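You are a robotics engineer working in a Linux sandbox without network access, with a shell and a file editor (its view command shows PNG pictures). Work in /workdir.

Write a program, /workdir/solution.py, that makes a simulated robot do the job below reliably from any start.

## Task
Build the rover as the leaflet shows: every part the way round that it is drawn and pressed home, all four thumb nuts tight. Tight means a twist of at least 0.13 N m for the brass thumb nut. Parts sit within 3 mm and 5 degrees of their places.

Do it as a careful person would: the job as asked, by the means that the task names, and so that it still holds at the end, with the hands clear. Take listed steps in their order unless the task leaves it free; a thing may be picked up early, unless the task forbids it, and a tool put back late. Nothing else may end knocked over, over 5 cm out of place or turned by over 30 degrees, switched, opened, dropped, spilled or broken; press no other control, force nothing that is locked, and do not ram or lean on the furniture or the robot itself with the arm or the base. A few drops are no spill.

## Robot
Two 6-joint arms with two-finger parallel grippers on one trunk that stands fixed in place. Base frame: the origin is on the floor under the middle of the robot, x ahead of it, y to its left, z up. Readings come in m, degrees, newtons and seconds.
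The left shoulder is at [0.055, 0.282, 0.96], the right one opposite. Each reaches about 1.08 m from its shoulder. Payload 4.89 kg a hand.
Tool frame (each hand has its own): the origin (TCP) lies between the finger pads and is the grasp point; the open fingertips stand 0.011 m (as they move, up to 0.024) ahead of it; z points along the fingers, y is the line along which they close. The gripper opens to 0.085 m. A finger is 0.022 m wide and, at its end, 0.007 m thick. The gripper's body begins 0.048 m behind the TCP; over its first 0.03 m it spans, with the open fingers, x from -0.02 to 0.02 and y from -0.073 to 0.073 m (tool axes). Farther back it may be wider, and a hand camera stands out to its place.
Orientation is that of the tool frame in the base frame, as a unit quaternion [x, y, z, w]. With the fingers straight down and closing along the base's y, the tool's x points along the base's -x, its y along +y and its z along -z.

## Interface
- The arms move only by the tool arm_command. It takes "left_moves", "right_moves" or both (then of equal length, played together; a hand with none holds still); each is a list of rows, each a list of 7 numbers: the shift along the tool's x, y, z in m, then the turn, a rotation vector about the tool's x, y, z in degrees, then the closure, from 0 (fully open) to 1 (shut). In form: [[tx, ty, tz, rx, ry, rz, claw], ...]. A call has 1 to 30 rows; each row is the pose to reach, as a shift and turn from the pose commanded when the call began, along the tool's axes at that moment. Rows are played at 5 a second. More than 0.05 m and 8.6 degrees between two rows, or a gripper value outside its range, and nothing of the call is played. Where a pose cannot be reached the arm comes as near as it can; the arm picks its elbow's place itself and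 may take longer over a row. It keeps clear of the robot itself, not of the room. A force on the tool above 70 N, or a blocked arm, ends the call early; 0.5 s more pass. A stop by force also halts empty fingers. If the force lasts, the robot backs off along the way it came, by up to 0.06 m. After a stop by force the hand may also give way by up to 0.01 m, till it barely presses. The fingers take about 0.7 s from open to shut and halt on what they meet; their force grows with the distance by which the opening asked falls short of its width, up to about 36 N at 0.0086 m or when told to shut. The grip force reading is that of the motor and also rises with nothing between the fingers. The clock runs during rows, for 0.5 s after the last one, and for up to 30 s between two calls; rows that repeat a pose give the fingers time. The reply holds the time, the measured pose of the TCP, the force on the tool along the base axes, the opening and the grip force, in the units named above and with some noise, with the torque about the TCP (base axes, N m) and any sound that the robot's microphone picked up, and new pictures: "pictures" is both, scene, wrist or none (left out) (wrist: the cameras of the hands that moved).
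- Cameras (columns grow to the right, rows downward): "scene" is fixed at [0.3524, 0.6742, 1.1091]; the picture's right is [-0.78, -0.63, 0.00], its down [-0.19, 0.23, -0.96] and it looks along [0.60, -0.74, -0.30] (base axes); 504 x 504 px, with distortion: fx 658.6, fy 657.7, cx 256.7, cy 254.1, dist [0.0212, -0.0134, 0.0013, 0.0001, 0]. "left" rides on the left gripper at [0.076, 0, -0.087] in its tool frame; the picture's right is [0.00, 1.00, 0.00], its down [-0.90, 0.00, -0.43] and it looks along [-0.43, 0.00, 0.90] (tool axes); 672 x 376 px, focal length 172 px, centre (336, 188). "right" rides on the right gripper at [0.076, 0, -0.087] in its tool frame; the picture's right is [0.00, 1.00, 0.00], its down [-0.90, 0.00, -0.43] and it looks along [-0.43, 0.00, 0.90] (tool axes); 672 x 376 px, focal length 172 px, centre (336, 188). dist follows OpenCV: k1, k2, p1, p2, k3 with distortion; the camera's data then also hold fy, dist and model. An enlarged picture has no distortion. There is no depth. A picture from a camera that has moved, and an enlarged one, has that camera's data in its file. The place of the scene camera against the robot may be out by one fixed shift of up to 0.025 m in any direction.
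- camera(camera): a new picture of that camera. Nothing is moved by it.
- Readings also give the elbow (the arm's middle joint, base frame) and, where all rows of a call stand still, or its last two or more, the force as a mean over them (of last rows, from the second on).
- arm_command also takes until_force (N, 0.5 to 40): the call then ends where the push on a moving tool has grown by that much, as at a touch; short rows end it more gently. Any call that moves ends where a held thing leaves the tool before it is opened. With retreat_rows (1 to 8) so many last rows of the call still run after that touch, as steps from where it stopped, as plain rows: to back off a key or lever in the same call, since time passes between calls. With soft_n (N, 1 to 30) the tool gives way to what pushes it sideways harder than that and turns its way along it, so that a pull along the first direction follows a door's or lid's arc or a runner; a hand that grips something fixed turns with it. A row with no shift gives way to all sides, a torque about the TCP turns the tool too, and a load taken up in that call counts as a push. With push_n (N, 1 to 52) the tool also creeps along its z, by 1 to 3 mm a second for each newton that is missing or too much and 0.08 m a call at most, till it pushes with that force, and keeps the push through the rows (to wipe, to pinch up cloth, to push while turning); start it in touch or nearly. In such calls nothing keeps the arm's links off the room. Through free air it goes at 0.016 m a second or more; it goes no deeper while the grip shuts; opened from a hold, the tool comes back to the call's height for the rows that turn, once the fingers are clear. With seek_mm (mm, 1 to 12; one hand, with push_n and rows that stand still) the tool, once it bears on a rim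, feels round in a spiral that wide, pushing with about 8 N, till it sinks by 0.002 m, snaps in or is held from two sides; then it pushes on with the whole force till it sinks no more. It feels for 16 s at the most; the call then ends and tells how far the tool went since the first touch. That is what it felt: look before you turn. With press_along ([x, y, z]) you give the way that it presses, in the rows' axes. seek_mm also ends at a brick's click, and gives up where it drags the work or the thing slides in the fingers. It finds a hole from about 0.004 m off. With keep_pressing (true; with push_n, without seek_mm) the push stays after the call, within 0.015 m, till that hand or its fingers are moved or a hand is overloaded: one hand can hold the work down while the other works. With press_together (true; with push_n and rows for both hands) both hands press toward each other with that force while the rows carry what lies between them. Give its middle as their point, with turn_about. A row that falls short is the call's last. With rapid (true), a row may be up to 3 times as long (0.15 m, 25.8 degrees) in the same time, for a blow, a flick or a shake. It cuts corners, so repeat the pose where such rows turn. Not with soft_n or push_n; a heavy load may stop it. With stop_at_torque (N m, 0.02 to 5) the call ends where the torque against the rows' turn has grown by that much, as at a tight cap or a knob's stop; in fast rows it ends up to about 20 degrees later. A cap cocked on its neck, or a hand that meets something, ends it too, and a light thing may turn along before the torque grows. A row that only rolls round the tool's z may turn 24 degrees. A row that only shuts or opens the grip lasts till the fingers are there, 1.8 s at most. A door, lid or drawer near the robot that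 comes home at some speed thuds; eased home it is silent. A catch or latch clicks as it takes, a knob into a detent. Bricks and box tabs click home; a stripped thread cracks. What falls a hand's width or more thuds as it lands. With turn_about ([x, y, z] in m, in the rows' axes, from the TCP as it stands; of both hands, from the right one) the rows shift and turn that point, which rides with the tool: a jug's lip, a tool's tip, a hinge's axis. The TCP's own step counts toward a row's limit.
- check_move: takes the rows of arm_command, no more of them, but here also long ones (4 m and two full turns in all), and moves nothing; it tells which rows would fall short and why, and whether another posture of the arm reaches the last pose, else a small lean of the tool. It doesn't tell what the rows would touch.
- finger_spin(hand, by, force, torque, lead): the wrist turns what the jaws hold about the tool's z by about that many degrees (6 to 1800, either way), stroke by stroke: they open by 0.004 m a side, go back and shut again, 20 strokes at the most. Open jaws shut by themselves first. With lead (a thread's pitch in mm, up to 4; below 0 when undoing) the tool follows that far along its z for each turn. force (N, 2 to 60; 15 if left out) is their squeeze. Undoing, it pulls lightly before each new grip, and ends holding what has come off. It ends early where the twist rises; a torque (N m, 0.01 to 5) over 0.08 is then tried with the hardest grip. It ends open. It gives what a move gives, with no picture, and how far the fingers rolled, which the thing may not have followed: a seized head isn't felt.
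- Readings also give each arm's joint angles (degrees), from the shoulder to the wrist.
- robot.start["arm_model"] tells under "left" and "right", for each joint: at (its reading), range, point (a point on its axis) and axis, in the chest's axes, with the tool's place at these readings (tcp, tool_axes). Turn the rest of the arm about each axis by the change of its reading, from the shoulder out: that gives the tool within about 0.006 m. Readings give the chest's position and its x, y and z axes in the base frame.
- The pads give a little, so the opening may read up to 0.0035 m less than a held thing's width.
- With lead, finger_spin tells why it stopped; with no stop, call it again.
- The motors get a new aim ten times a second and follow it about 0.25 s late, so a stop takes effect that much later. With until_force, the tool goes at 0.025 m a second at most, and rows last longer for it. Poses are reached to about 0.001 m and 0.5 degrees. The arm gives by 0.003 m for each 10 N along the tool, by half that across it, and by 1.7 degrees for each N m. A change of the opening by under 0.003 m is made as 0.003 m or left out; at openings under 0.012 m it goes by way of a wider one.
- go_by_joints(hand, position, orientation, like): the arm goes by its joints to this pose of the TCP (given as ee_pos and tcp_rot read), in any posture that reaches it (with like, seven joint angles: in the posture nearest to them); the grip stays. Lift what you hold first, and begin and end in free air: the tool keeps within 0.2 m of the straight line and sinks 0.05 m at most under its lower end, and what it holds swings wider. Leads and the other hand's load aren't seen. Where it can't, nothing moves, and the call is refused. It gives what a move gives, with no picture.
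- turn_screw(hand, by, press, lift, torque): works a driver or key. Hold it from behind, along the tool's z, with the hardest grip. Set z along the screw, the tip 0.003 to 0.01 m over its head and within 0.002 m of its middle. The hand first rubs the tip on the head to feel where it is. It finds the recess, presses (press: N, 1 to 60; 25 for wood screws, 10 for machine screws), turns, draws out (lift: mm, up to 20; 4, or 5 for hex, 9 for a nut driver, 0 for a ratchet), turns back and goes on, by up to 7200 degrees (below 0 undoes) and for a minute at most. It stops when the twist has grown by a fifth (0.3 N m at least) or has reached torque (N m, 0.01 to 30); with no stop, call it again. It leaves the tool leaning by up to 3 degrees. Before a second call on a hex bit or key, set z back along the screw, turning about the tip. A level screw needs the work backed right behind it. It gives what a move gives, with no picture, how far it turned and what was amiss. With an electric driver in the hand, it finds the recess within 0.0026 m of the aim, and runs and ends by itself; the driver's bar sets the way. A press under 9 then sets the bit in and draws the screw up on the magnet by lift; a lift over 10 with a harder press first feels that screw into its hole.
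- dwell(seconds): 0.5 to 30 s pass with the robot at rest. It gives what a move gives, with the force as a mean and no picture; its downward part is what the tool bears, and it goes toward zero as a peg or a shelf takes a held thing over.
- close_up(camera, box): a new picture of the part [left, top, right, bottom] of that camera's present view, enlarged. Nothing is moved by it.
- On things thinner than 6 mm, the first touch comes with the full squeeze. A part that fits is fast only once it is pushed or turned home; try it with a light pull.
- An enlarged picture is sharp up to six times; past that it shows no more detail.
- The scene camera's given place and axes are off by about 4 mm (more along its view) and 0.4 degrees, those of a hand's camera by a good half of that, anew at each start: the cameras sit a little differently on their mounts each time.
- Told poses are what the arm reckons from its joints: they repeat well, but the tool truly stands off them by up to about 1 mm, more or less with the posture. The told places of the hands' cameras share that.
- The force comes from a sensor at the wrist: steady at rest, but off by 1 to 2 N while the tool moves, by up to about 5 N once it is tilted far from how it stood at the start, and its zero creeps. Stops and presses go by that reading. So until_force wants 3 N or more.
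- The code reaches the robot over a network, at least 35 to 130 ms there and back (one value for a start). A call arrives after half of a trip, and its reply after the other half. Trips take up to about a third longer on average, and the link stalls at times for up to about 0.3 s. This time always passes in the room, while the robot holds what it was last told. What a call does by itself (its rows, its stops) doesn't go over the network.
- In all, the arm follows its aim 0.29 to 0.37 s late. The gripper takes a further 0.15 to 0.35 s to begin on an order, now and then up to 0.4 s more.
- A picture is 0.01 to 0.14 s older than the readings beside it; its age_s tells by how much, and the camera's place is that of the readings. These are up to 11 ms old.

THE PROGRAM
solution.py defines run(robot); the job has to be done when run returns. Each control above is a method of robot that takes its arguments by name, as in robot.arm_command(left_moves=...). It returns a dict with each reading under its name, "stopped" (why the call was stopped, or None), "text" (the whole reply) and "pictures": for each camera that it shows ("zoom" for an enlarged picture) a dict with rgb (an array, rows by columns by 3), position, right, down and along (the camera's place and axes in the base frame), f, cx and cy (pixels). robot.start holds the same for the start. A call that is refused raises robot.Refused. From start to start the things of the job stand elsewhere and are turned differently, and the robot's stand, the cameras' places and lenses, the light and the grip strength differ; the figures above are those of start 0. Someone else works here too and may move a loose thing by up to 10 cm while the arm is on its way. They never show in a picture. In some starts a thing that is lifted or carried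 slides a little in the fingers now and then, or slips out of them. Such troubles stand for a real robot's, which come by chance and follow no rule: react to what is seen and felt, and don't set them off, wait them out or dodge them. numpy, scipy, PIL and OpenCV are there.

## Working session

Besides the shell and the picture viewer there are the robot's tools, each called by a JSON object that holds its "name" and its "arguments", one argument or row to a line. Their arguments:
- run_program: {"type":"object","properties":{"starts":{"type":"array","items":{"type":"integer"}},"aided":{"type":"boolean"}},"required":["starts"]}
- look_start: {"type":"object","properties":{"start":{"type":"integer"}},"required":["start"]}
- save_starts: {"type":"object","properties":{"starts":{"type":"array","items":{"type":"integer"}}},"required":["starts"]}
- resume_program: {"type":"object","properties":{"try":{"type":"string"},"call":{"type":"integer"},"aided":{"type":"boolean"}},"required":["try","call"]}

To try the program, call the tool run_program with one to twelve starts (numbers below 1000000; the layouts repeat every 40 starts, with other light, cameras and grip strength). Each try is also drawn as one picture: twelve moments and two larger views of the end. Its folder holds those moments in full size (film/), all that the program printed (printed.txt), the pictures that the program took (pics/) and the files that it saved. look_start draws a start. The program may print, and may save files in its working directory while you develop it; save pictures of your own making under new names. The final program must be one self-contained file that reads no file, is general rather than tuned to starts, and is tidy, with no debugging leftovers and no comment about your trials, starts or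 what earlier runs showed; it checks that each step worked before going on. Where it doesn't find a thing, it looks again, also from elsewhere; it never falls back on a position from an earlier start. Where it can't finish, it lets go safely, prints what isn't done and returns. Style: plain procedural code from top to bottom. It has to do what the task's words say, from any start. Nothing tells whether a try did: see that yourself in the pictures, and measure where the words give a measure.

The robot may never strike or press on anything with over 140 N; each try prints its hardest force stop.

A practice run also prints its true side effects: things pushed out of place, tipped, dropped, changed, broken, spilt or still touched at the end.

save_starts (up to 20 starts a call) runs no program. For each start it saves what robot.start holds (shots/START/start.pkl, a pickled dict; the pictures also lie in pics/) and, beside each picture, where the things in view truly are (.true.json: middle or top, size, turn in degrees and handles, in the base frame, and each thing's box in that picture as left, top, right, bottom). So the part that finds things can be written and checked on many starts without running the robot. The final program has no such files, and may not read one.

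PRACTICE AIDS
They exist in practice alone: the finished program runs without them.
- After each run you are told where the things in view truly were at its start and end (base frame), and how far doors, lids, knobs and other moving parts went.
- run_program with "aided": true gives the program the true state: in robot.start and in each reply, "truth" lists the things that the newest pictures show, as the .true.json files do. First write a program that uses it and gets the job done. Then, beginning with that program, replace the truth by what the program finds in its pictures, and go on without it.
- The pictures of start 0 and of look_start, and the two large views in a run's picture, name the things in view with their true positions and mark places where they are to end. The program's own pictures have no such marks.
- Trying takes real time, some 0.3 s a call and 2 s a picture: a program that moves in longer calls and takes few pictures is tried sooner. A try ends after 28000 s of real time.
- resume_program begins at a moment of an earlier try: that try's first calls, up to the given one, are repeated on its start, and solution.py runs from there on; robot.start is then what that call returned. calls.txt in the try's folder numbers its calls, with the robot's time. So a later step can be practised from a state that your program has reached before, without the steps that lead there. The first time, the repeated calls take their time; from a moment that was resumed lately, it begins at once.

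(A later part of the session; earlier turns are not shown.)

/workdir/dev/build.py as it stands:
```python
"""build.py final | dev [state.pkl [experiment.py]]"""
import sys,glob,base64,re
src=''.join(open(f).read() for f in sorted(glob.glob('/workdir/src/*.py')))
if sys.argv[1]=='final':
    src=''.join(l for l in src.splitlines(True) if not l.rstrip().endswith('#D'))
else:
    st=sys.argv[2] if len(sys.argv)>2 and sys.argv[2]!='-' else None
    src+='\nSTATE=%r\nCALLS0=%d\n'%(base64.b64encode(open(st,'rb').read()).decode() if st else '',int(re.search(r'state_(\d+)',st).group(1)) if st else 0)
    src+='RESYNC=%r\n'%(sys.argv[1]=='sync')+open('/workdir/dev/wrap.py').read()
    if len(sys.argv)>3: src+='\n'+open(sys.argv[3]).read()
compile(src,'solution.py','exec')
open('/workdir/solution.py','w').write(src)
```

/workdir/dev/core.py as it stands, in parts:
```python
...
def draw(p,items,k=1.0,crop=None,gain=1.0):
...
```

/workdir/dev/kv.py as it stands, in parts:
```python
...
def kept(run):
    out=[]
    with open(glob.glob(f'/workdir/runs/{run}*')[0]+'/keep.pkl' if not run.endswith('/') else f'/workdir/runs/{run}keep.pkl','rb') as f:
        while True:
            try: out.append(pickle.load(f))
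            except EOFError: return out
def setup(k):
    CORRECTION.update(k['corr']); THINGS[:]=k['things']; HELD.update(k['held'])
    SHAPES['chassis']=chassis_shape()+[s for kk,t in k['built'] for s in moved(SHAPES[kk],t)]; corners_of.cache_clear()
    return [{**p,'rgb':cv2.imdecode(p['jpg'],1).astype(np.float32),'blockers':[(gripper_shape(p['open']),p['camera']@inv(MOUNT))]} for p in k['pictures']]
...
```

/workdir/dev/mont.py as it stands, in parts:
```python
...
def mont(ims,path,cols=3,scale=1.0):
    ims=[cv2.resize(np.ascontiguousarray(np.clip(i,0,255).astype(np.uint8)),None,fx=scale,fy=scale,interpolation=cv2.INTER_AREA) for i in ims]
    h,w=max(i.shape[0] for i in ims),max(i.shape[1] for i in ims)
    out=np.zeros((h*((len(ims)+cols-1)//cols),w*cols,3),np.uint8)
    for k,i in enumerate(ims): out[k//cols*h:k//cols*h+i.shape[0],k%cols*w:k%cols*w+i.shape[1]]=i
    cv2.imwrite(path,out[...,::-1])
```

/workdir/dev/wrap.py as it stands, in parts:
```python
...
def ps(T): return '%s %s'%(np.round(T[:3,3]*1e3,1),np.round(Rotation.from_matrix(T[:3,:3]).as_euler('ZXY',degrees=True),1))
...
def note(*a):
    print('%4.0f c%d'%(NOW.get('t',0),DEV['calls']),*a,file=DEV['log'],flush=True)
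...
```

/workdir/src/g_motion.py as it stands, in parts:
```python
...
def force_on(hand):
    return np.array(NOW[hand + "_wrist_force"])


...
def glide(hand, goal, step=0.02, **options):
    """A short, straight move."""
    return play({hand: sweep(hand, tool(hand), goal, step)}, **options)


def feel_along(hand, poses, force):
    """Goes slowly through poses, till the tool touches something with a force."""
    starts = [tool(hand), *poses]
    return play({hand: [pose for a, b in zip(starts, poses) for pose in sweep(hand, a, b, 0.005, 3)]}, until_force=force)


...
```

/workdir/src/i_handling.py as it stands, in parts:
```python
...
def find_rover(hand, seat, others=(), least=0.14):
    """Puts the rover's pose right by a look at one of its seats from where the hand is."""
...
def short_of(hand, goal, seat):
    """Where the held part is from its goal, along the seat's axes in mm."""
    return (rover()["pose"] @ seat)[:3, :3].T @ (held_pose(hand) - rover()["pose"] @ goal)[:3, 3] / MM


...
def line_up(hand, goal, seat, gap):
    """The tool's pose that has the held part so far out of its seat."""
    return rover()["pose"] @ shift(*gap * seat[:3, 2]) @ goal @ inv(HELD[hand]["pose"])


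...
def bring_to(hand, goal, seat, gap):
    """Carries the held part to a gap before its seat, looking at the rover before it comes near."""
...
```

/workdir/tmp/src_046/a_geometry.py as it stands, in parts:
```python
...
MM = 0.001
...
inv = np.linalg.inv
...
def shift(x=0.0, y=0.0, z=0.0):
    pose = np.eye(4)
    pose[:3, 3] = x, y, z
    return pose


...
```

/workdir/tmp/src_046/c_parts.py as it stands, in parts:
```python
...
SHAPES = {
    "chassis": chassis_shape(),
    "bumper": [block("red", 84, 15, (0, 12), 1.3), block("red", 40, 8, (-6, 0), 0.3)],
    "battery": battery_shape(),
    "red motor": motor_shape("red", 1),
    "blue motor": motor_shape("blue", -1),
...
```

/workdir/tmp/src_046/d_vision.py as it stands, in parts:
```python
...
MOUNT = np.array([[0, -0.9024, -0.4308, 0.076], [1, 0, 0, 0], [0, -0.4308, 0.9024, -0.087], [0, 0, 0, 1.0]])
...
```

```bash
cd /workdir; cat dev/x12.py dev/x13.py; ls runs | tail -8; grep -n "STEPS" -A 16 src/c_parts.py | head -40; for r in runs/048* runs/049*; do echo $r; cat $r/log.txt | cut -c1-200 | head -60; done; grep -n "def feel_along" -A 22 src/g_motion.py
```

```text
def experiment(hand,goal,seat,depth):
    try:
        fit_part(hand,goal@shift(OFF*MM),seat,depth); note('fitted at once')
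    except Trouble as t: note('TROUBLE',t)
OFF=0
def experiment(hand,goal,seat,depth):
    g=goal
    for off in (2.5,-2.5,0):
        goal=g@shift(off*MM); gap=(depth+5)*MM
        note('== OFF',off)
        bring_to(hand,goal,seat,gap) if off==2.5 else (glide(hand,line_up(hand,goal,seat,gap+0.003)),aim(hand,goal,seat),glide(hand,line_up(hand,goal,seat,gap)))
        feel_along(hand, [line_up(hand, goal, seat, out) for out in np.linspace(gap - 0.002, -0.5 * MM, 5)], 12)
        note('down',short_of(hand,g,seat),force_on(hand)); save=dict(HELD[hand]); check_hold(hand,[rover()]); HELD[hand].update(save)
        wiggle(hand,goal,seat)
        note('wiggled',short_of(hand,g,seat),force_on(hand)); check_hold(hand,[rover()]); find_rover(hand,seat); note('seen',short_of(hand,g,seat))
    release(hand); seated('bumper',seat,look_at_seat(hand,'bumper',seat))
046_start133
046_start92
046_start94
046_start95
046_start98
047_start112
048_start112
049_start112
runs/048_start112
 226 c130 hold bumper [ 0.  -0.3  0. ] [-0.1  0.   0.2] 0.34 slid [-0.  -0.7  3.5] [ 0.3  0.2 -0.1] 0.78
 226 c131 rover [774.9  46.1 740. ] [-179.9   -0.1    0.1] 0.55
 228 c133 hold bumper [ 0.2 -0.   0. ] [-0.   0.1 -0.3] 0.74 slid [-0.1  0.   0.5] [ 0.1  0.1 -0.4] 0.74
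 228 c134 rover [774.8  46.  740.5] [-180.    -0.2    0.2] 0.48
 228 c134 lined up [-0.4   0.22 10.75]
 230 c135   >  {'right_moves': 5, 'until_force': 12} F[-1.1, -1.9, 4.7] T[0.04, -0.07, -0.01] o15.1 
 230 c135 wiggle [-0.2   0.56  3.2 ] [-1.1, -1.9, 4.7]
 234 c136   >  {'right_moves': 14, 'until_force': 15} F[0.9, 0.4, 2.3] T[0.01, -0.06, -0.02] o15.1 
 234 c136 went in [ 0.61 -0.47 -2.86] [0.9, 0.4, 2.3]
 234 c136 pressed [ 0.61 -0.47 -2.86] [0.9, 0.4, 2.3]
 237 c139 rover [774.   51.8 740.1] [-179.2   -0.1    0.1] 0.51
 237 c140 seated [0.1 0.1 1.8] [ 1.  -0.5 -3. ] 0.65 []
 237 c140 steadying left room 71 tilt 32 [ 3.05 25.  ]
 245 c143   >  {'left_moves': 5, 'until_force': 5} F[0.1, -0.7, 0.6] T[0.02, -0.1, -0.02] o0.0 stopped in row 5
 247 c144   >  {'left_moves': 6, 'push_n': 24, 'keep_pressing': True} F[-7.5, -0.8, 23.2] T[-0.03, -0.06, -0.05] o0.0 
 247 c144 holding [-0.5 -0.4  4.6] [-0.3 -0.3 -0.5]
 247 c144 easiest right 0.9166666666666666 2.7577466854925774
 250 c146 rover [774.6  52.1 740. ] [-179.3   -0.     0.1] 0.48
 253 c147   >  {'right_moves': 6, 'until_force': 8} F[-0.7, -0.6, 1.8] T[0.07, -0.04, 0.02] o0.0 stopped in row 6
 256 c148   >  {'right_moves': 10, 'push_n': 42} F[-7.8, -4.3, 42.3] T[-0.19, 0.58, 0.0] o0.0 
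 256 c148 pushed [ 1.4 -0.1  4.3] [-0.4 -0.3  0.5] [-7.3 -3.8 42.4] [-5.8 -0.8 24.2]
 258 c149   >  {'right_moves': 10, 'push_n': 44} F[7.3, 1.2, 42.2] T[-0.07, 0.04, 0.01] o0.0 heard: snap
 258 c149 pushed [3.8 0.6 0.1] [-0.3  0.1 -0.8] [ 7.8  1.7 42.3] [-0.1 -0.6 23.5]
 258 c149 pushed [3.8 0.6 0.1] [-0.3  0.1 -0.8] [ 7.8  1.7 42.3] [-0.1 -0.6 23.5]
 264 c153 rover [774.1  52.8 739.8] [-179.9   -0.     0.1] 0.43
 264 c154 seated [-0.2 -0.2 -1.1] [ 0.1 -2.3  0.6] 0.76 ['snap']
 264 c154 fitted at once
 264 c154 END cpu 5 real 383
runs/049_start112
 222 c128 == OFF 2.5
 226 c130 hold bumper [ 0.2 -0.2  0. ] [ 0.1  0.  -0.1] 0.34 slid [-0.  -0.7  3.5] [ 0.3  0.2 -0.1] 0.77
 226 c131 rover [774.9  46.  740.1] [-180.    -0.1    0.1] 0.53
 228 c133 hold bumper [0.2 0.  0. ] [ 0.   0.1 -0.2] 0.74 slid [-0.1  0.1  0.4] [ 0.2  0.1 -0.3] 0.75
 228 c134 rover [774.8  45.9 740.2] [179.9  -0.2   0.2] 0.49
 228 c134 lined up [-0.25  0.08 10.18]
 230 c135   >  {'right_moves': 5, 'until_force': 12} F[-1.5, -2.1, 5.0] T[-0.04, -0.05, -0.06] o15.1 
 230 c135 down [1.95 0.52 2.62] [-1.5 -2.1  5. ]
 230 c136 hold bumper [ 0.1 -0.   0. ] [ 0.   0.1 -0.1] 0.75 slid [-0.   0.   0.2] [ 0.   0.1 -0.2] 0.75
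 234 c137   >  {'right_moves': 14, 'until_force': 15} F[1.0, -0.7, 2.5] T[0.03, -0.07, -0.01] o15.1 
 234 c137 wiggled [ 2.77 -0.96 -1.49] [ 1.  -0.7  2.5]
 234 c138 hold bumper [ 0.1 -0.   0. ] [-0.   0.1 -0.3] 0.74 slid [-0.  -0.   0.1] [ 0.   0.1 -0.4] 0.74
 234 c139 rover [761.5  44.8 740.1] [179.6   0.    0. ] 0.15
 234 c139 Traceback (most recent call last):
  File "solution.py", line 2383, in run
    NOW.update(robot.start,robot=Spy(robot),leaflet=ground_of(of_kind('leaflet'))); experiment(**extra)
                                                                                    ~~~~~~~~~~^^^^^^^^^
  File "solution.py", line 2398, in experiment
    note('wiggled',short_of(hand,g,seat),force_on(hand)); check_hold(hand,[rover()]); find_rover(hand,seat); note('seen',short_of(hand,g,seat))
                                                                                      ~~~~~~~~~~^^^^^^^^^^^
  File "solution.py", line 1845, in find_rover
    raise Trouble("the rover is not where it was")
<run_path>.Trouble: the rover is not where it was

 234 c139 END cpu 4 real 28
160:def feel_along(hand, poses, force):
161-    """Goes slowly through poses, till the tool touches something with a force."""
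162-    starts = [tool(hand), *poses]
163-    return play({hand: [pose for a, b in zip(starts, poses) for pose in sweep(hand, a, b, 0.005, 3)]}, until_force=force)
164-
165-
166-# ---------------------------------------------------------------- looking
167-
168-
169-def picture_of(hand, box):
170-    """An enlarged picture of a part of a hand camera's view."""
171-    shot = NOW["robot"].close_up(camera=hand, box=[float(side) for side in box])["pictures"]["zoom"]
172-    rgb = cv2.GaussianBlur(shot["rgb"].astype(np.float32), (0, 0), 0.7)
173-    WHITE[hand] = max(WHITE[hand], float(cv2.blur(rgb.mean(-1), (5, 5)).max()))
174-    return {
175-        "hand": hand,
176-        "camera": tool(hand) @ MOUNT,
177-        "f": shot["f"],
178-        "centre": np.array([shot["cx"], shot["cy"]]),
179-        "rgb": balanced(rgb * max(1.0, 250 / WHITE[hand]), GAINS[hand]),
180-        "blockers": [(gripper_shape(round(opening(hand))), tool(hand))],
181-    }
182-
```

```bash
cd /workdir; for r in runs/04[0146]_* runs/033_* runs/032_*; do awk -v r=$r '/pick bumper/{p=1} p&&/went in/{print r, $0; p=0}' $r/log.txt | cut -c1-170; done; grep -n "bumper" src/c_parts.py src/f_planning.py
```

```text
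runs/040_start160  231 c131 went in [0.39 0.58 0.6 ] [-0.8, -0.6, 3.7]
runs/040_start187  165 c102 went in [0.2  0.76 0.73] [-1.0, -0.4, 1.9]
runs/040_start41  231 c136 went in [-0.62 -0.51 -0.28] [-0.6, 1.6, -0.3]
runs/040_start76  192 c116 went in [-0.42  0.06  1.48] [0.0, -0.3, 4.1]
runs/041_start43  195 c143 went in [-0.18 -0.25  0.76] [-0.5, -0.2, 3.1]
runs/041_start49  192 c125 went in [0.57 0.1  0.54] [-0.8, 1.7, 3.5]
runs/041_start51  211 c148 went in [-0.14  1.18  1.1 ] [-1.2, 1.6, 4.2]
runs/041_start53  175 c118 went in [0.26 0.4  0.55] [-0.4, -0.3, 2.0]
runs/041_start59  224 c134 went in [-0.07  0.31  1.38] [-1.0, 0.0, 4.4]
runs/041_start63  152 c103 went in [-0.46 -0.08  0.48] [-0.6, -0.6, 2.0]
runs/041_start64  186 c122 went in [ 0.3  -0.91  0.03] [-0.2, 0.4, 0.7]
runs/044_start42  156 c102 went in [-1.    0.17  1.3 ] [-0.3, -1.1, 4.7]
runs/044_start44  155 c102 went in [ 0.3  -0.04  0.29] [-0.7, -0.1, 2.7]
runs/044_start45  184 c139 went in [0.39 0.16 0.11] [0.0, 0.4, 2.2]
runs/044_start46  163 c108 went in [-0.83 -0.04  1.32] [-0.2, -0.2, 4.5]
runs/044_start48  222 c138 went in [-0.5   0.49  1.67] [0.5, -0.8, 5.8]
runs/044_start50  178 c131 went in [-0.67 -0.38 -0.2 ] [1.2, 0.6, 2.6]
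runs/044_start50  246 c173 went in [-0.67  0.3   0.01] [0.4, -0.2, 0.7]
runs/044_start56  175 c116 went in [-0.11 -0.06  0.74] [0.0, 0.3, 2.5]
runs/044_start60  190 c116 went in [-0.22 -0.18  1.74] [0.4, -1.5, 5.2]
runs/044_start61  186 c134 went in [-0.51 -0.04 -0.11] [-0.2, 0.1, -0.2]
runs/044_start61  253 c176 went in [0.45 0.4  0.61] [-0.4, 1.8, 1.1]
runs/044_start62  228 c160 went in [0.12 1.73 2.56] [2.4, -2.2, 4.4]
runs/044_start62  297 c220 went in [-0.58  0.48  0.87] [0.8, -0.9, 2.3]
runs/044_start68  151 c103 went in [ 0.03 -0.58  0.25] [0.6, 0.6, 2.8]
runs/044_start69  269 c178 went in [-1.26  1.3   2.43] [-0.2, -3.1, 6.0]
runs/046_start106  197 c120 went in [-0.39  0.39  2.57] [-1.3, -0.5, 1.9]
runs/046_start111  280 c180 went in [ 0.71 -0.28  0.09] [-0.2, 0.7, 0.9]
runs/046_start112  230 c135 went in [-0.8   0.15  2.17] [-1.2, -1.6, 4.6]
runs/046_start113  186 c119 went in [-0.09  0.35  1.43] [-1.3, 0.3, 2.1]
runs/046_start114  192 c124 went in [-0.13  0.59  1.53] [0.3, -1.1, 5.3]
runs/046_start115  663 c470 went in [0.48 0.18 0.75] [-0.4, 3.1, 5.4]
runs/046_start131  200 c124 went in [-0.02  0.04  0.67] [-0.2, 0.0, 1.0]
runs/046_start133  157 c104 went in [-0.07  0.27  0.57] [0.2, -0.2, 0.4]
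runs/046_start92  187 c119 went in [-0.59  0.92  2.66] [-1.9, -4.5, 5.1]
runs/046_start92  256 c179 went in [ 0.43  0.57 -0.16] [0.0, -1.3, 2.8]
runs/046_start94  218 c138 went in [-0.04 -0.63 -1.12] [0.0, 1.9, 1.0]
runs/046_start95  252 c152 went in [-0.37 -0.21  1.25] [-1.0, -2.1, 3.1]
runs/046_start98  194 c120 went in [0.03 0.57 0.76] [0.2, 0.5, 3.7]
runs/033_start57  187 c111 went in [-0.55  0.71  2.85] [2.1, 0.0, 4.9]
runs/033_start58  194 c118 went in [-0.34  1.    2.1 ] [3.0, 0.2, 5.3]
runs/033_start66  193 c117 went in [-0.64  0.05  1.97] [0.3, -0.7, 5.6]
runs/033_start72  235 c135 went in [-0.45 -0.11  0.41] [-1.5, 0.9, 4.1]
runs/032_start120  296 c187 went in [0.02 0.19 0.24] [-0.9, 0.8, 1.3]
runs/032_start54  238 c135 went in [-0.32  0.67  0.74] [1.4, 3.3, 3.9]
runs/032_start70  233 c136 went in [-0.37 -0.45  0.29] [-0.1, -0.6, 2.2]
runs/032_start75  256 c176 went in [ 0.73 -0.03  0.99] [0.2, 0.2, 2.3]
src/c_parts.py:100:    "bumper": [block("red", 84, 15, (0, 12), 1.3), block("red", 40, 8, (-6, 0), 0.3)],
src/f_planning.py:96:    "bumper": [(Y, 15, (x, 0, 6)) for x in (0, -26, 26)] + [(Z, 18, (x, 0, 3)) for x in (0, -14, 14)],
src/f_planning.py:109:RESTS = {"bumper": [Y, X, -X], "spacer": [Z, Y], "nut": [Z, Y, -Z], "lamp": [Y], "wheel": [Y, -Z], "sensor": [-Y, Y]}
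src/f_planning.py:118:        return [pose, pose @ turn(Z, 180)] if kind == "bumper" else [pose]
src/f_planning.py:132:        second_best = 2.0 * (kind != "bumper" and width != GRIPS[kind][0][1])
src/f_planning.py:280:    ("bumper", [seat(0, 76, 24)], 6),
```

```bash
cd /workdir; cat > dev/x14.py <<'EOF'
def experiment(hand,goal,seat,depth):
    gap=(depth+5)*MM
    bring_to(hand,goal,seat,gap)
    for dx,dy in ((0,0),(1.7,0),(-1.7,0),(0,1.2),(0,-1.2),(3,0),(-3,0),(0,0)):
        g=shift(dx*MM,dy*MM)@goal
        glide(hand,line_up(hand,g,seat,gap-0.002))
        f0=force_on(hand)
        feel_along(hand, [line_up(hand, g, seat, out) for out in np.linspace(gap - 0.003, 2.5 * MM, 3)], 12)
        note('== OFF',dx,dy,short_of(hand,goal,seat),force_on(hand)-f0)
        glide(hand,line_up(hand,g,seat,gap))
        find_rover(hand,seat,least=0.07)
EOF
python dev/build.py dev runs/046_start112/state_128.pkl dev/x14.py
```

```text
(no output)
```

{"name": "resume_program", "arguments": {
  "try": "046_start112",
  "call": 128
}}

```text
start 112: the program ran to its end; ended at 257 s after 38 calls; force stops 0; side effects: rv bumper is still touched; picture: runs/050_start112/film.png
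truly, at the start (base frame, m): rover chassis middle [0.868, 0.041, 0.767], turned -24.0 degrees; orange nine volt battery middle [0.735, 0.323, 0.753], turned 76.0 degrees; white spacer middle [0.944, 0.19, 0.759], turned 70.0 degrees; white spacer middle [1.005, 0.266, 0.746], turned 90.0 degrees; white spacer middle [0.697, 0.409, 0.754], turned 82.0 degrees; white spacer middle [0.811, 0.338, 0.759], turned 153.0 degrees; teal deck middle [0.907, 0.298, 0.764], turned 0.0 degrees; red-ended gear motor middle [0.757, 0.212, 0.756], turned -90.0 degrees; rover wheel middle [0.757, 0.268, 0.773], turned -92.0 degrees; blue-ended gear motor middle [0.728, 0.003, 0.751], turned -100.0 degrees; rover wheel middle [0.757, -0.208, 0.773], turned -88.0 degrees; red bumper middle [0.867, -0.148, 0.752], turned 163.0 degrees; brass thumb nut middle [0.722, -0.162, 0.75], turned 70.0 degrees; brass thumb nut middle [0.704, -0.073, 0.745], turned 138.0 degrees; brass thumb nut middle [0.862, -0.281, 0.75], turned -40.0 degrees; brass thumb nut middle [0.955, -0.314, 0.75], turned 51.0 degrees
truly, at the end (base frame, m): rover chassis middle [0.775, 0.046, 0.767], turned 0.0 degrees; orange nine volt battery middle [0.775, 0.071, 0.765], turned -1.0 degrees; white spacer middle [0.944, 0.19, 0.759], turned 70.0 degrees; white spacer middle [1.005, 0.266, 0.746], turned 90.0 degrees; white spacer middle [0.697, 0.409, 0.754], turned 82.0 degrees; white spacer middle [0.811, 0.338, 0.759], turned 153.0 degrees; teal deck middle [0.907, 0.298, 0.764], turned 0.0 degrees; red-ended gear motor middle [0.757, 0.212, 0.756], turned -90.0 degrees; rover wheel middle [0.757, 0.268, 0.773], turned -89.0 degrees; blue-ended gear motor middle [0.845, -0.411, 0.751], turned -90.0 degrees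; rover wheel middle [0.757, -0.208, 0.773], turned -88.0 degrees; red bumper middle [0.77, -0.03, 0.775], turned -180.0 degrees; brass thumb nut middle [0.722, -0.162, 0.75], turned 70.0 degrees; brass thumb nut middle [0.704, -0.073, 0.745], turned 138.0 degrees; brass thumb nut middle [0.862, -0.281, 0.75], turned -40.0 degrees; brass thumb nut middle [0.955, -0.314, 0.75], turned 51.0 degrees
```

```bash
cd /workdir; grep -v "  >  " runs/050_start112/log.txt | cut -c1-170
```

```text
 226 c130 hold bumper [ 0.4 -0.2  0. ] [0.1 0.  0.1] 0.36 slid [-0.  -0.7  3.5] [ 0.3  0.2 -0.1] 0.76
 226 c131 rover [775.   46.4 740.1] [-179.9   -0.1    0.1] 0.56
 228 c133 hold bumper [ 0.2 -0.   0. ] [-0.   0.1 -0.2] 0.74 slid [-0.  -0.   0.3] [ 0.   0.1 -0.3] 0.74
 228 c134 rover [774.7  46.  740.2] [-180.    -0.2    0.2] 0.48
 228 c134 lined up [ 0.31  0.51 10.94]
 232 c136 == OFF 0 0 [ 0.37 -0.81  4.6 ] [0.8 0.  3. ]
 232 c138 rover [774.8  45.7 740.3] [179.7  -0.1   0.2] 0.48
 235 c140 == OFF 1.7 0 [ 1.68 -0.56  4.74] [-0.4 -0.4  4.3]
 236 c142 rover [774.8  45.9 740.2] [179.8  -0.2   0.2] 0.49
 238 c144 == OFF -1.7 0 [-2.   -0.15  4.25] [ 1.1 -0.8  2.8]
 240 c146 rover [774.7  45.9 740. ] [179.6  -0.2   0.2] 0.48
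 242 c148 == OFF 0 1.2 [-0.06  1.06  4.45] [-1.  -1.5  5. ]
 243 c150 rover [774.9  45.6 740. ] [179.5  -0.2   0.1] 0.47
 246 c152 == OFF 0 -1.2 [-0.22 -0.63  4.58] [-1.   0.2  3.5]
 246 c154 rover [774.7  45.8 740.1] [179.5  -0.2   0.2] 0.48
 249 c156 == OFF 3 0 [ 2.45 -0.04  4.44] [-0.5 -0.7  4.7]
 250 c158 rover [774.8  45.7 740.1] [179.5  -0.2   0.1] 0.45
 252 c160 == OFF -3 0 [-3.38  0.37  3.59] [0.2 0.4 2.6]
 253 c162 rover [774.6  45.4 740.1] [179.5  -0.2   0.2] 0.47
 256 c164 == OFF 0 0 [0.3  0.05 5.43] [-0.3 -0.5  3.2]
 257 c166 rover [774.6  45.4 740.1] [179.6  -0.1   0.1] 0.48
 257 c166 END cpu 5 real 79
```

```bash
cd /workdir; cat dev/kv.py; grep -n "bumper" runs/046_start112/log.txt | cut -c1-200 | head -30; sed -n 85,160p src/f_planning.py
```

```text
from core import *
def kept(run):
    out=[]
    with open(glob.glob(f'/workdir/runs/{run}*')[0]+'/keep.pkl' if not run.endswith('/') else f'/workdir/runs/{run}keep.pkl','rb') as f:
        while True:
            try: out.append(pickle.load(f))
            except EOFError: return out
def setup(k):
    CORRECTION.update(k['corr']); THINGS[:]=k['things']; HELD.update(k['held'])
    SHAPES['chassis']=chassis_shape()+[s for kk,t in k['built'] for s in moved(SHAPES[kk],t)]; corners_of.cache_clear()
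    return [{**p,'rgb':cv2.imdecode(p['jpg'],1).astype(np.float32),'blockers':[(gripper_shape(p['open']),p['camera']@inv(MOUNT))]} for p in k['pictures']]
def show(ks,cols=3,scale=0.66,edges=True):
    ims=[]
    for k in ks:
        for p in setup(k):
            im=draw(p,[(SHAPES[k['kind']],k['pose'])] if edges and k['pose'] is not None else []).copy(); cv2.putText(im,'%s %s c%d'%(k['tag'],k['kind'],k['call']),(5,20),0,0.7,(255,0,255),2); ims.append(im)
    mont(ims,'/workdir/tmp/a.png',cols,scale)
if __name__=='__main__':
    K=kept(sys.argv[1]+'/'); a,b=int(sys.argv[2]),int(sys.argv[3]); tags=sys.argv[4].split(',') if len(sys.argv)>4 else None
    show([k for k in K if a<=k['call']<=b and (not tags or k['tag'] in tags)])
50: 183 c109 examine bumper [ 866.  -150.3  756.4] [ -33.3   86.1 -163.6] -> [ 866.1 -150.9  752.4] [-16.3  83.4 179.3] [0.6 0.6]
52: 192 c111 pick bumper right width 18 27.0 last look [0.4 0.1 0.1] [-0.  0.  0.] 0.73
55: 201 c116 hold bumper [ 0.6 -0.5  0.1] [-0.5  0.4  0.1] 0.77 slid [ 0.7 -0.5  0.2] [-0.5  0.3 -0.2] 0.78
58: 211 c123 examine bumper [915.3 -37.9 781.7] [ 89.6  -0.2 -90.1] -> [915.  -37.9 781.2] [ 85.9   0.  -90. ] [0.73]
60: 217 c125 pick bumper right width 15 29 last look [-0.5  0.2 -0.2] [-0.  0.  0.] 0.66
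64: 226 c130 hold bumper [ 0.2 -0.2  0. ] [0.  0.  0.1] 0.34 slid [ 0.  -0.7  3.4] [ 0.3  0.2 -0.1] 0.78
66: 227 c133 hold bumper [-0. -0.  0.] [0.  0.1 0.1] 0.74 slid [-0.5  0.   1. ] [ 0.1  0.1 -0.6] 0.75
117: 327 c182 TROUBLE the bumper is not home
121: 354 c214 in seat? bumper [4.1 0.1 5.5] [-0.5 10.2 -9.5] 0.19
123: 361 c219 examine bumper [777.  -65.3 742.4] [ 6.2  9.  -0.6] -> [776.3 -67.9 751.8] [-173.5    0.   180. ] [0.55 0.58]
124: 361 c219 TROUBLE the bumper cannot be brought to its seat from where it lay
128: 388 c251 in seat? bumper [ 4.4 -0.1  7.1] [ 0.3 12.8 -9.3] 0.23
130: 396 c256 examine bumper [776.2 -66.5 752.9] [-173.7    3.5 -179.2] -> [776.3 -68.2 751.6] [-173.6    0.   180. ] [0.61 0.61]
131: 396 c256 TROUBLE the bumper cannot be brought to its seat from where it lay
135: 421 c288 in seat? bumper [ 4.1 -2.   7.3] [-2.   1.7 -9.4] 0.20
137: 429 c293 examine bumper [777.8 -67.3 757.1] [-174.1   -5.1 -177.5] -> [776.  -68.  751.4] [-173.6    1.   179.7] [0.64 0.6 ]
138: 429 c293 TROUBLE the bumper cannot be brought to its seat from where it lay
145: 476 c336 in seat? bumper [-1.2  0.1  1.8] [ -3.1 -22.2  -7.8] 0.26
147: 484 c341 examine bumper [775.7 -67.3 754.4] [-173.5   -4.   179.6] -> [776.2 -68.  751.4] [-173.7    0.8  179.8] [0.63 0.65]
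148: 484 c341 TROUBLE the bumper cannot be brought to its seat from where it lay
152: 512 c373 in seat? bumper [ 3.9 -0.2  5.9] [-0.4  9.5 -9.1] 0.20
154: 520 c378 examine bumper [777.4 -67.3 756.3] [-173.6    3.2 -179.2] -> [776.3 -68.2 751.1] [-173.6    0.  -180. ] [0.64 0.64]
155: 520 c378 TROUBLE the bumper cannot be brought to its seat from where it lay
159: 545 c410 in seat? bumper [ 4.1 -0.1  6.6] [-0.2 12.  -9.1] 0.22
161: 552 c415 examine bumper [777.2 -66.  756. ] [-173.2   -2.1  179.8] -> [775.8 -68.2 751.3] [-173.6    1.4 -179.8] [0.64 0.64]
162: 552 c415 TROUBLE the bumper cannot be brought to its seat from where it lay
166: 580 c447 in seat? bumper [4.1 0.2 6.6] [ 0.1 14.1 -9.9] 0.22
168: 588 c452 examine bumper [775.9 -65.8 751.9] [-173.5    3.1 -179.5] -> [776.2 -68.1 751.7] [-173.7    2.   179.8] [0.63 0.63]
169: 588 c452 TROUBLE the bumper cannot be brought to its seat from where it lay
173: 612 c484 in seat? bumper [3.8 0.5 5.5] [-0.2 12.  -9.6] 0.22
    cost += 0.5 * (arm["roll"] / 160) ** 2 + np.maximum(-aside[..., 0], 0) / 0.25
    return np.where(able & free.all(-1), cost, np.inf)


# ---------------------------------------------------------------- choosing grasps

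# The holds on the deck's sockets: closing axis, width and place along the deck (mm).
SOCKETS = [(X, 17.4, -4), (X, 17.4, 8), (X, 17.4, -18), (Y, 45.4, -6), (X, 19, 70), (Y, 13, 70), (X, 14.6, -64), (Y, 14.6, -64)]
# Per kind: the axis that the fingers close along, the width there and the middle of the hold (mm).
GRIPS = {
    "chassis": [(X, 32, (0, -12, 20)), (Y, 54, (0, -26, 20)), (X, 78.8, (0, 42, 42)), (X, 78.8, (0, -76, 42))],
    "bumper": [(Y, 15, (x, 0, 6)) for x in (0, -26, 26)] + [(Z, 18, (x, 0, 3)) for x in (0, -14, 14)],
    "battery": [(X, 26, (0, 0, 8.5)), (Z, 17, (0, 0, 8.5)), (Y, 48, (0, 0, 8.5))],
    "red motor": [(X, 19, (0, 6, 11)), (X, 19, (0, 22, 11)), (Z, 22.5, (0, 8, 11)), (Y, 66, (0, 0, 11))],
    "wheel": [(X, 56, (0, 0, 0))],
    "spacer": [(X, 12.9, (0, 0, 0)), (X, 12.9, (0, 0, 8)), (X, 12.9, (0, 0, -8))],
    "deck": [(axis, width, (0, y, z)) for axis, width, y in SOCKETS for z in (9, 11, 12, 13, 14)],
    "nut": [(X, 19.8, (0, 0, 7))],
    "board": [(X, 42.2, (0, -2, 4)), (Y, 59, (0, -0.5, 2))],
    "lamp": [(X, 17.8, (0, 0, 6)), (Z, 26.8, (0, 0, 7.2))],
    "sensor": [(X, 44.8, (0, -3, 14)), (Y, 13.5, (0, 1.5, 14)), (Z, 31, (0, -2, 8.5))],
}
GRIPS["blue motor"] = GRIPS["red motor"]
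# Per kind: the axes that may point up while it is put down to be taken anew.
RESTS = {"bumper": [Y, X, -X], "spacer": [Z, Y], "nut": [Z, Y, -Z], "lamp": [Y], "wheel": [Y, -Z], "sensor": [-Y, Y]}
RESTS.update({"battery": [Z, X, -X, -Z], "red motor": [Z, X, -X], "blue motor": [Z, X, -X]})
REGRASP = 6.0  # the cost of putting a part down to take it anew
ELBOW_ROOM = 0.022  # what is kept free round the rover (m)


def twins(kind, pose):
    """The poses at which a part looks and fits the same as at this one, beginning with its x axis level."""
    if kind not in ROUND:
        return [pose, pose @ turn(Z, 180)] if kind == "bumper" else [pose]
    pose = pose @ turn(Z, heading(pose[2, :2]) + 90) if abs(pose[2, 2]) < 0.999 else pose
    ends = [pose, pose @ turn(X, 180)] if kind == "spacer" else [pose]
    return [end @ turn(Z, spun) for end in ends for spun in range(0, 360, 15)]


@functools.cache
def grasps_for(kind):
    """Ways to hold a part: tool poses in its frame, widths (mm) and how poor each hold is."""
    surface = skin(SHAPES[kind], (0.7 if kind == "nut" else 1.5) * MM)
    asides = {"spacer": (0,), "nut": (-7, -4, 0, 4, 7)}.get(kind, (-6, 0, 6))
    depths = (0, 1.4, 3, 4.5) if kind == "nut" else (1.5, 3, 4.5, 7, 10)
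    poses, widths, costs = [], [], []
    for axis, width, middle in GRIPS[kind]:
        second_best = 2.0 * (kind != "bumper" and width != GRIPS[kind][0][1])
        tip, base = fingertip(width), shift(*np.array(middle) * MM) @ swing(Y, axis)
        points = apply(inv(base), surface) / MM
        points = points[norm(points) < 70]
        beyond = abs(points[:, 1]) - width / 2
        faces = [(abs(beyond) < 0.8) & (side * points[:, 1] > 0) & (norm(points[:, ::2]) < 11) for side in (-1, 1)]
        for tilt, aside, depth in itertools.product(range(0, 360, 15), asides, depths):
            local = turn(Y, tilt) @ shift(aside * MM, 0, (depth - tip) * MM)
            x, _, z = abs(apply(inv(local), points * MM).T[0]) / MM, *apply(inv(local), points * MM).T[1:] / MM
            fingers = (x < 12) & ((beyond < 11) & (z < tip + 1.2 - np.maximum(x - 10, 0)) | (beyond < 17) & (z < tip - 5))
            links = (x < 19) & (beyond < 37) & (z < tip - 37)
            touched = (beyond > 0.8) & (fingers | links) | (x < 40) & (z < -44)
            cover = min(((x < 10.5) & (z < tip - 0.5))[face].mean() for face in faces)
            if cover > 0.35 and not touched.any():
                poses += [base @ local, base @ local @ turn(Z, 180)]
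                widths += [width] * 2
                off_centre = abs(aside) / 15 + norm(np.array(middle) - middle_of(kind) / MM) / 40
                costs += [second_best + 3 * (1 - cover) ** 2 + off_centre] * 2
    return np.array(poses), np.array(widths), np.array(costs)


def hold_costs(kind, poses, ground, leaning):
    """The cost of each grasp with each hand for a part at each pose; leaning is the tool's tilt that costs one."""
    grasps, widths, _ = grasps_for(kind)
    tools = np.array(poses)[:, None] @ grasps
    tilt = angle(tools[..., :3, 2], -Z)
    costs = np.full((2, *tilt.shape), np.inf)
    fair = (tilt < 61) & (abs(tools[..., 2, 1]) < 0.75)
    for index, hand in enumerate(HANDS):
```

```bash
cd /workdir; cat > dev/t65.py <<'EOF'
from kv import *
K=kept('046_start112/')
ks=[k for k in K if k['call'] in (123,125,130,133) and k['kind']=='bumper']
for k in ks: print(k['tag'],k['call'],len(k['pictures']),[x for x in k if x not in ('pictures','things','held','built','corr')])
ims=[]
for k in ks:
    for p in setup(k):
        pose=k.get('slid',k['pose']) if k['call']==130 else k['pose']
        im=draw(p,[(SHAPES[k['kind']],pose)]).copy(); cv2.putText(im,'%s %s c%d'%(k['tag'],k['kind'],k['call']),(5,20),0,0.7,(255,0,255),2); ims.append(im)
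        if k['call']==130: ims.append(draw(p,[(SHAPES[k['kind']],k['prior'])]).copy()); ims.append(draw(p,[]).copy())
mont(ims,'/workdir/tmp/a.png',2,1.0)
EOF
cd dev && python t65.py; sed -n 58,68p ../runs/046_start112/log.txt | cut -c1-220
```

```text
examine 123 2 ['tag', 'kind', 'pose', 'call']
pick 125 1 ['tag', 'kind', 'pose', 'call']
hold 130 1 ['tag', 'kind', 'pose', 'call', 'prior', 'slid', 'tool']
hold 133 1 ['tag', 'kind', 'pose', 'call', 'prior', 'slid', 'tool']
 211 c123 examine bumper [915.3 -37.9 781.7] [ 89.6  -0.2 -90.1] -> [915.  -37.9 781.2] [ 85.9   0.  -90. ] [0.73]
 211 c123 plan right 6.3 0 tilts [60, 30] [35.7  0.  22.8] [-180.    0.  150.]
 217 c125 pick bumper right width 15 29 last look [-0.5  0.2 -0.2] [-0.  0.  0.] 0.66
 219 c126   >  {'right_moves': 8, 'until_force': 6} F[-3.6, -0.9, 0.5] T[0.03, -0.27, -0.42] o28.8 
 220 c127 gripped [-0.3 -0.5  0.3] [-0.1  0.2 -0.4] 15.1
 222 c128 === MARK held cpu 49 real 571
 226 c130 hold bumper [ 0.2 -0.2  0. ] [0.  0.  0.1] 0.34 slid [ 0.  -0.7  3.4] [ 0.3  0.2 -0.1] 0.78
 226 c131 rover [774.9  46.2 740.4] [-180.    -0.2    0.1] 0.56
 227 c133 hold bumper [-0. -0.  0.] [0.  0.1 0.1] 0.74 slid [-0.5  0.   1. ] [ 0.1  0.1 -0.6] 0.75
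 227 c134 rover [774.7  46.3 740.4] [-180.    -0.2    0.2] 0.48
 227 c134 lined up [-0.43  0.59 11.07]
```

View /workdir/tmp/a.png

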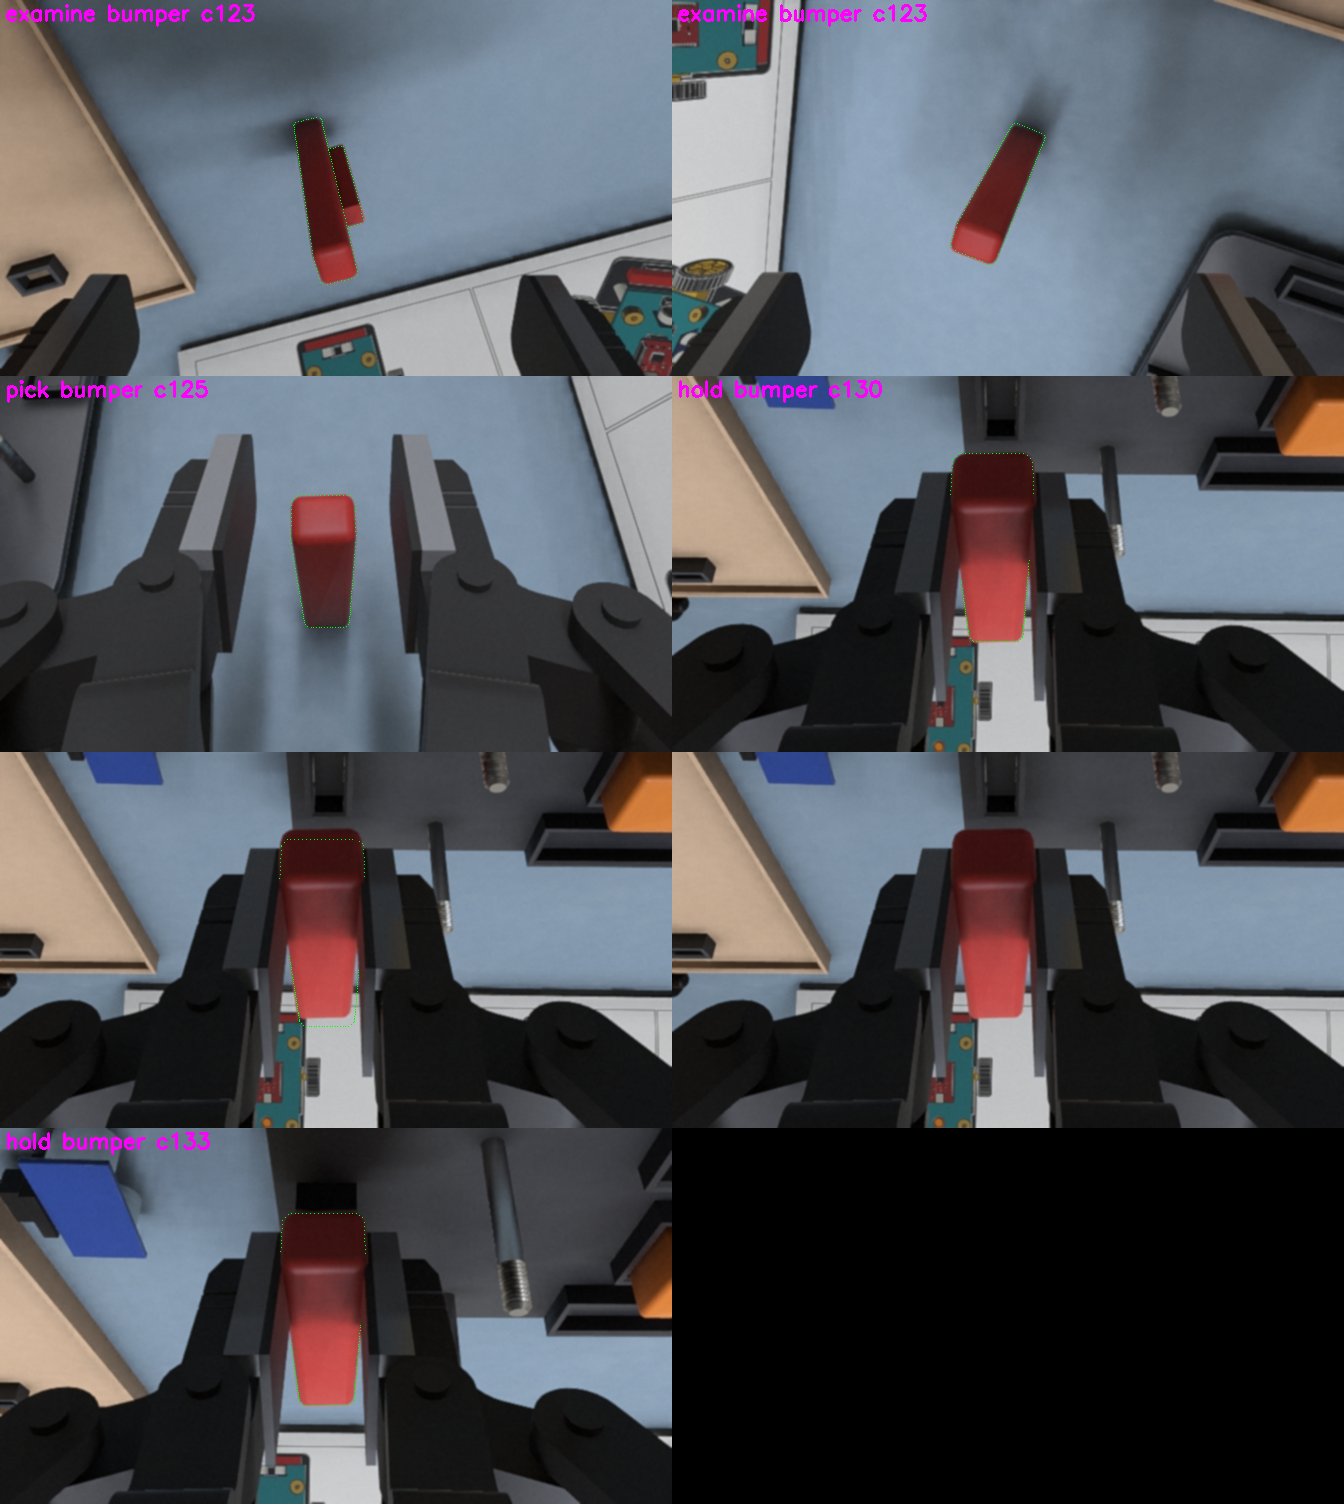

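```bash
cd /workdir; cat > dev/t65.py <<'EOF'
from kv import *
K=kept('050_start112/')
ims=[]
for k in K:
    if k['call'] in (134,138,150,166):
      for p in setup(k):
        o=k['others'][0]
        print(k['call'],ps(o['pose']) if 'ps' in globals() else o['pose'][:3,3], (p['camera']@inv(MOUNT))[:3,[2,3]].T)
        im=draw(p,[(SHAPES['chassis'],k['pose']),(SHAPES['bumper'],o['pose'])]).copy(); cv2.putText(im,'%s %s c%d'%(k['tag'],k['kind'],k['call']),(5,20),0,0.7,(255,0,255),2); ims.append(im)
mont(ims,'/workdir/tmp/a.png',2,1.0)
EOF
cd dev && python t65.py; ls ../runs/050_start112 ../runs/050_start112/film
```

```text
134 [774.5 -30.5 775.2] [179.97   0.21   0.25] [[ 0.49  0.   -0.87]
 [ 0.74 -0.03  0.8 ]]
138 [774.3 -30.5 773.4] [179.95  -0.15  -0.34] [[ 0.48  0.01 -0.87]
 [ 0.74 -0.03  0.8 ]]
150 [774.  -30.9 772.3] [179.81  -0.07  -0.34] [[ 0.48  0.   -0.87]
 [ 0.74 -0.03  0.8 ]]
166 [773.4 -30.5 772. ] [179.89   0.54  -0.34] [[ 0.48 -0.   -0.87]
 [ 0.74 -0.03  0.8 ]]
../runs/050_start112:
calls.txt
film
film.png
keep.pkl
log.txt
pics
printed.txt
solution.py

../runs/050_start112/film:
00_221s.png
01_221s.png
02_232s.png
03_232s.png
04_232s.png
05_232s.png
06_245s.png
07_245s.png
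08_245s.png
09_245s.png
10_257s.png
11_257s.png
```

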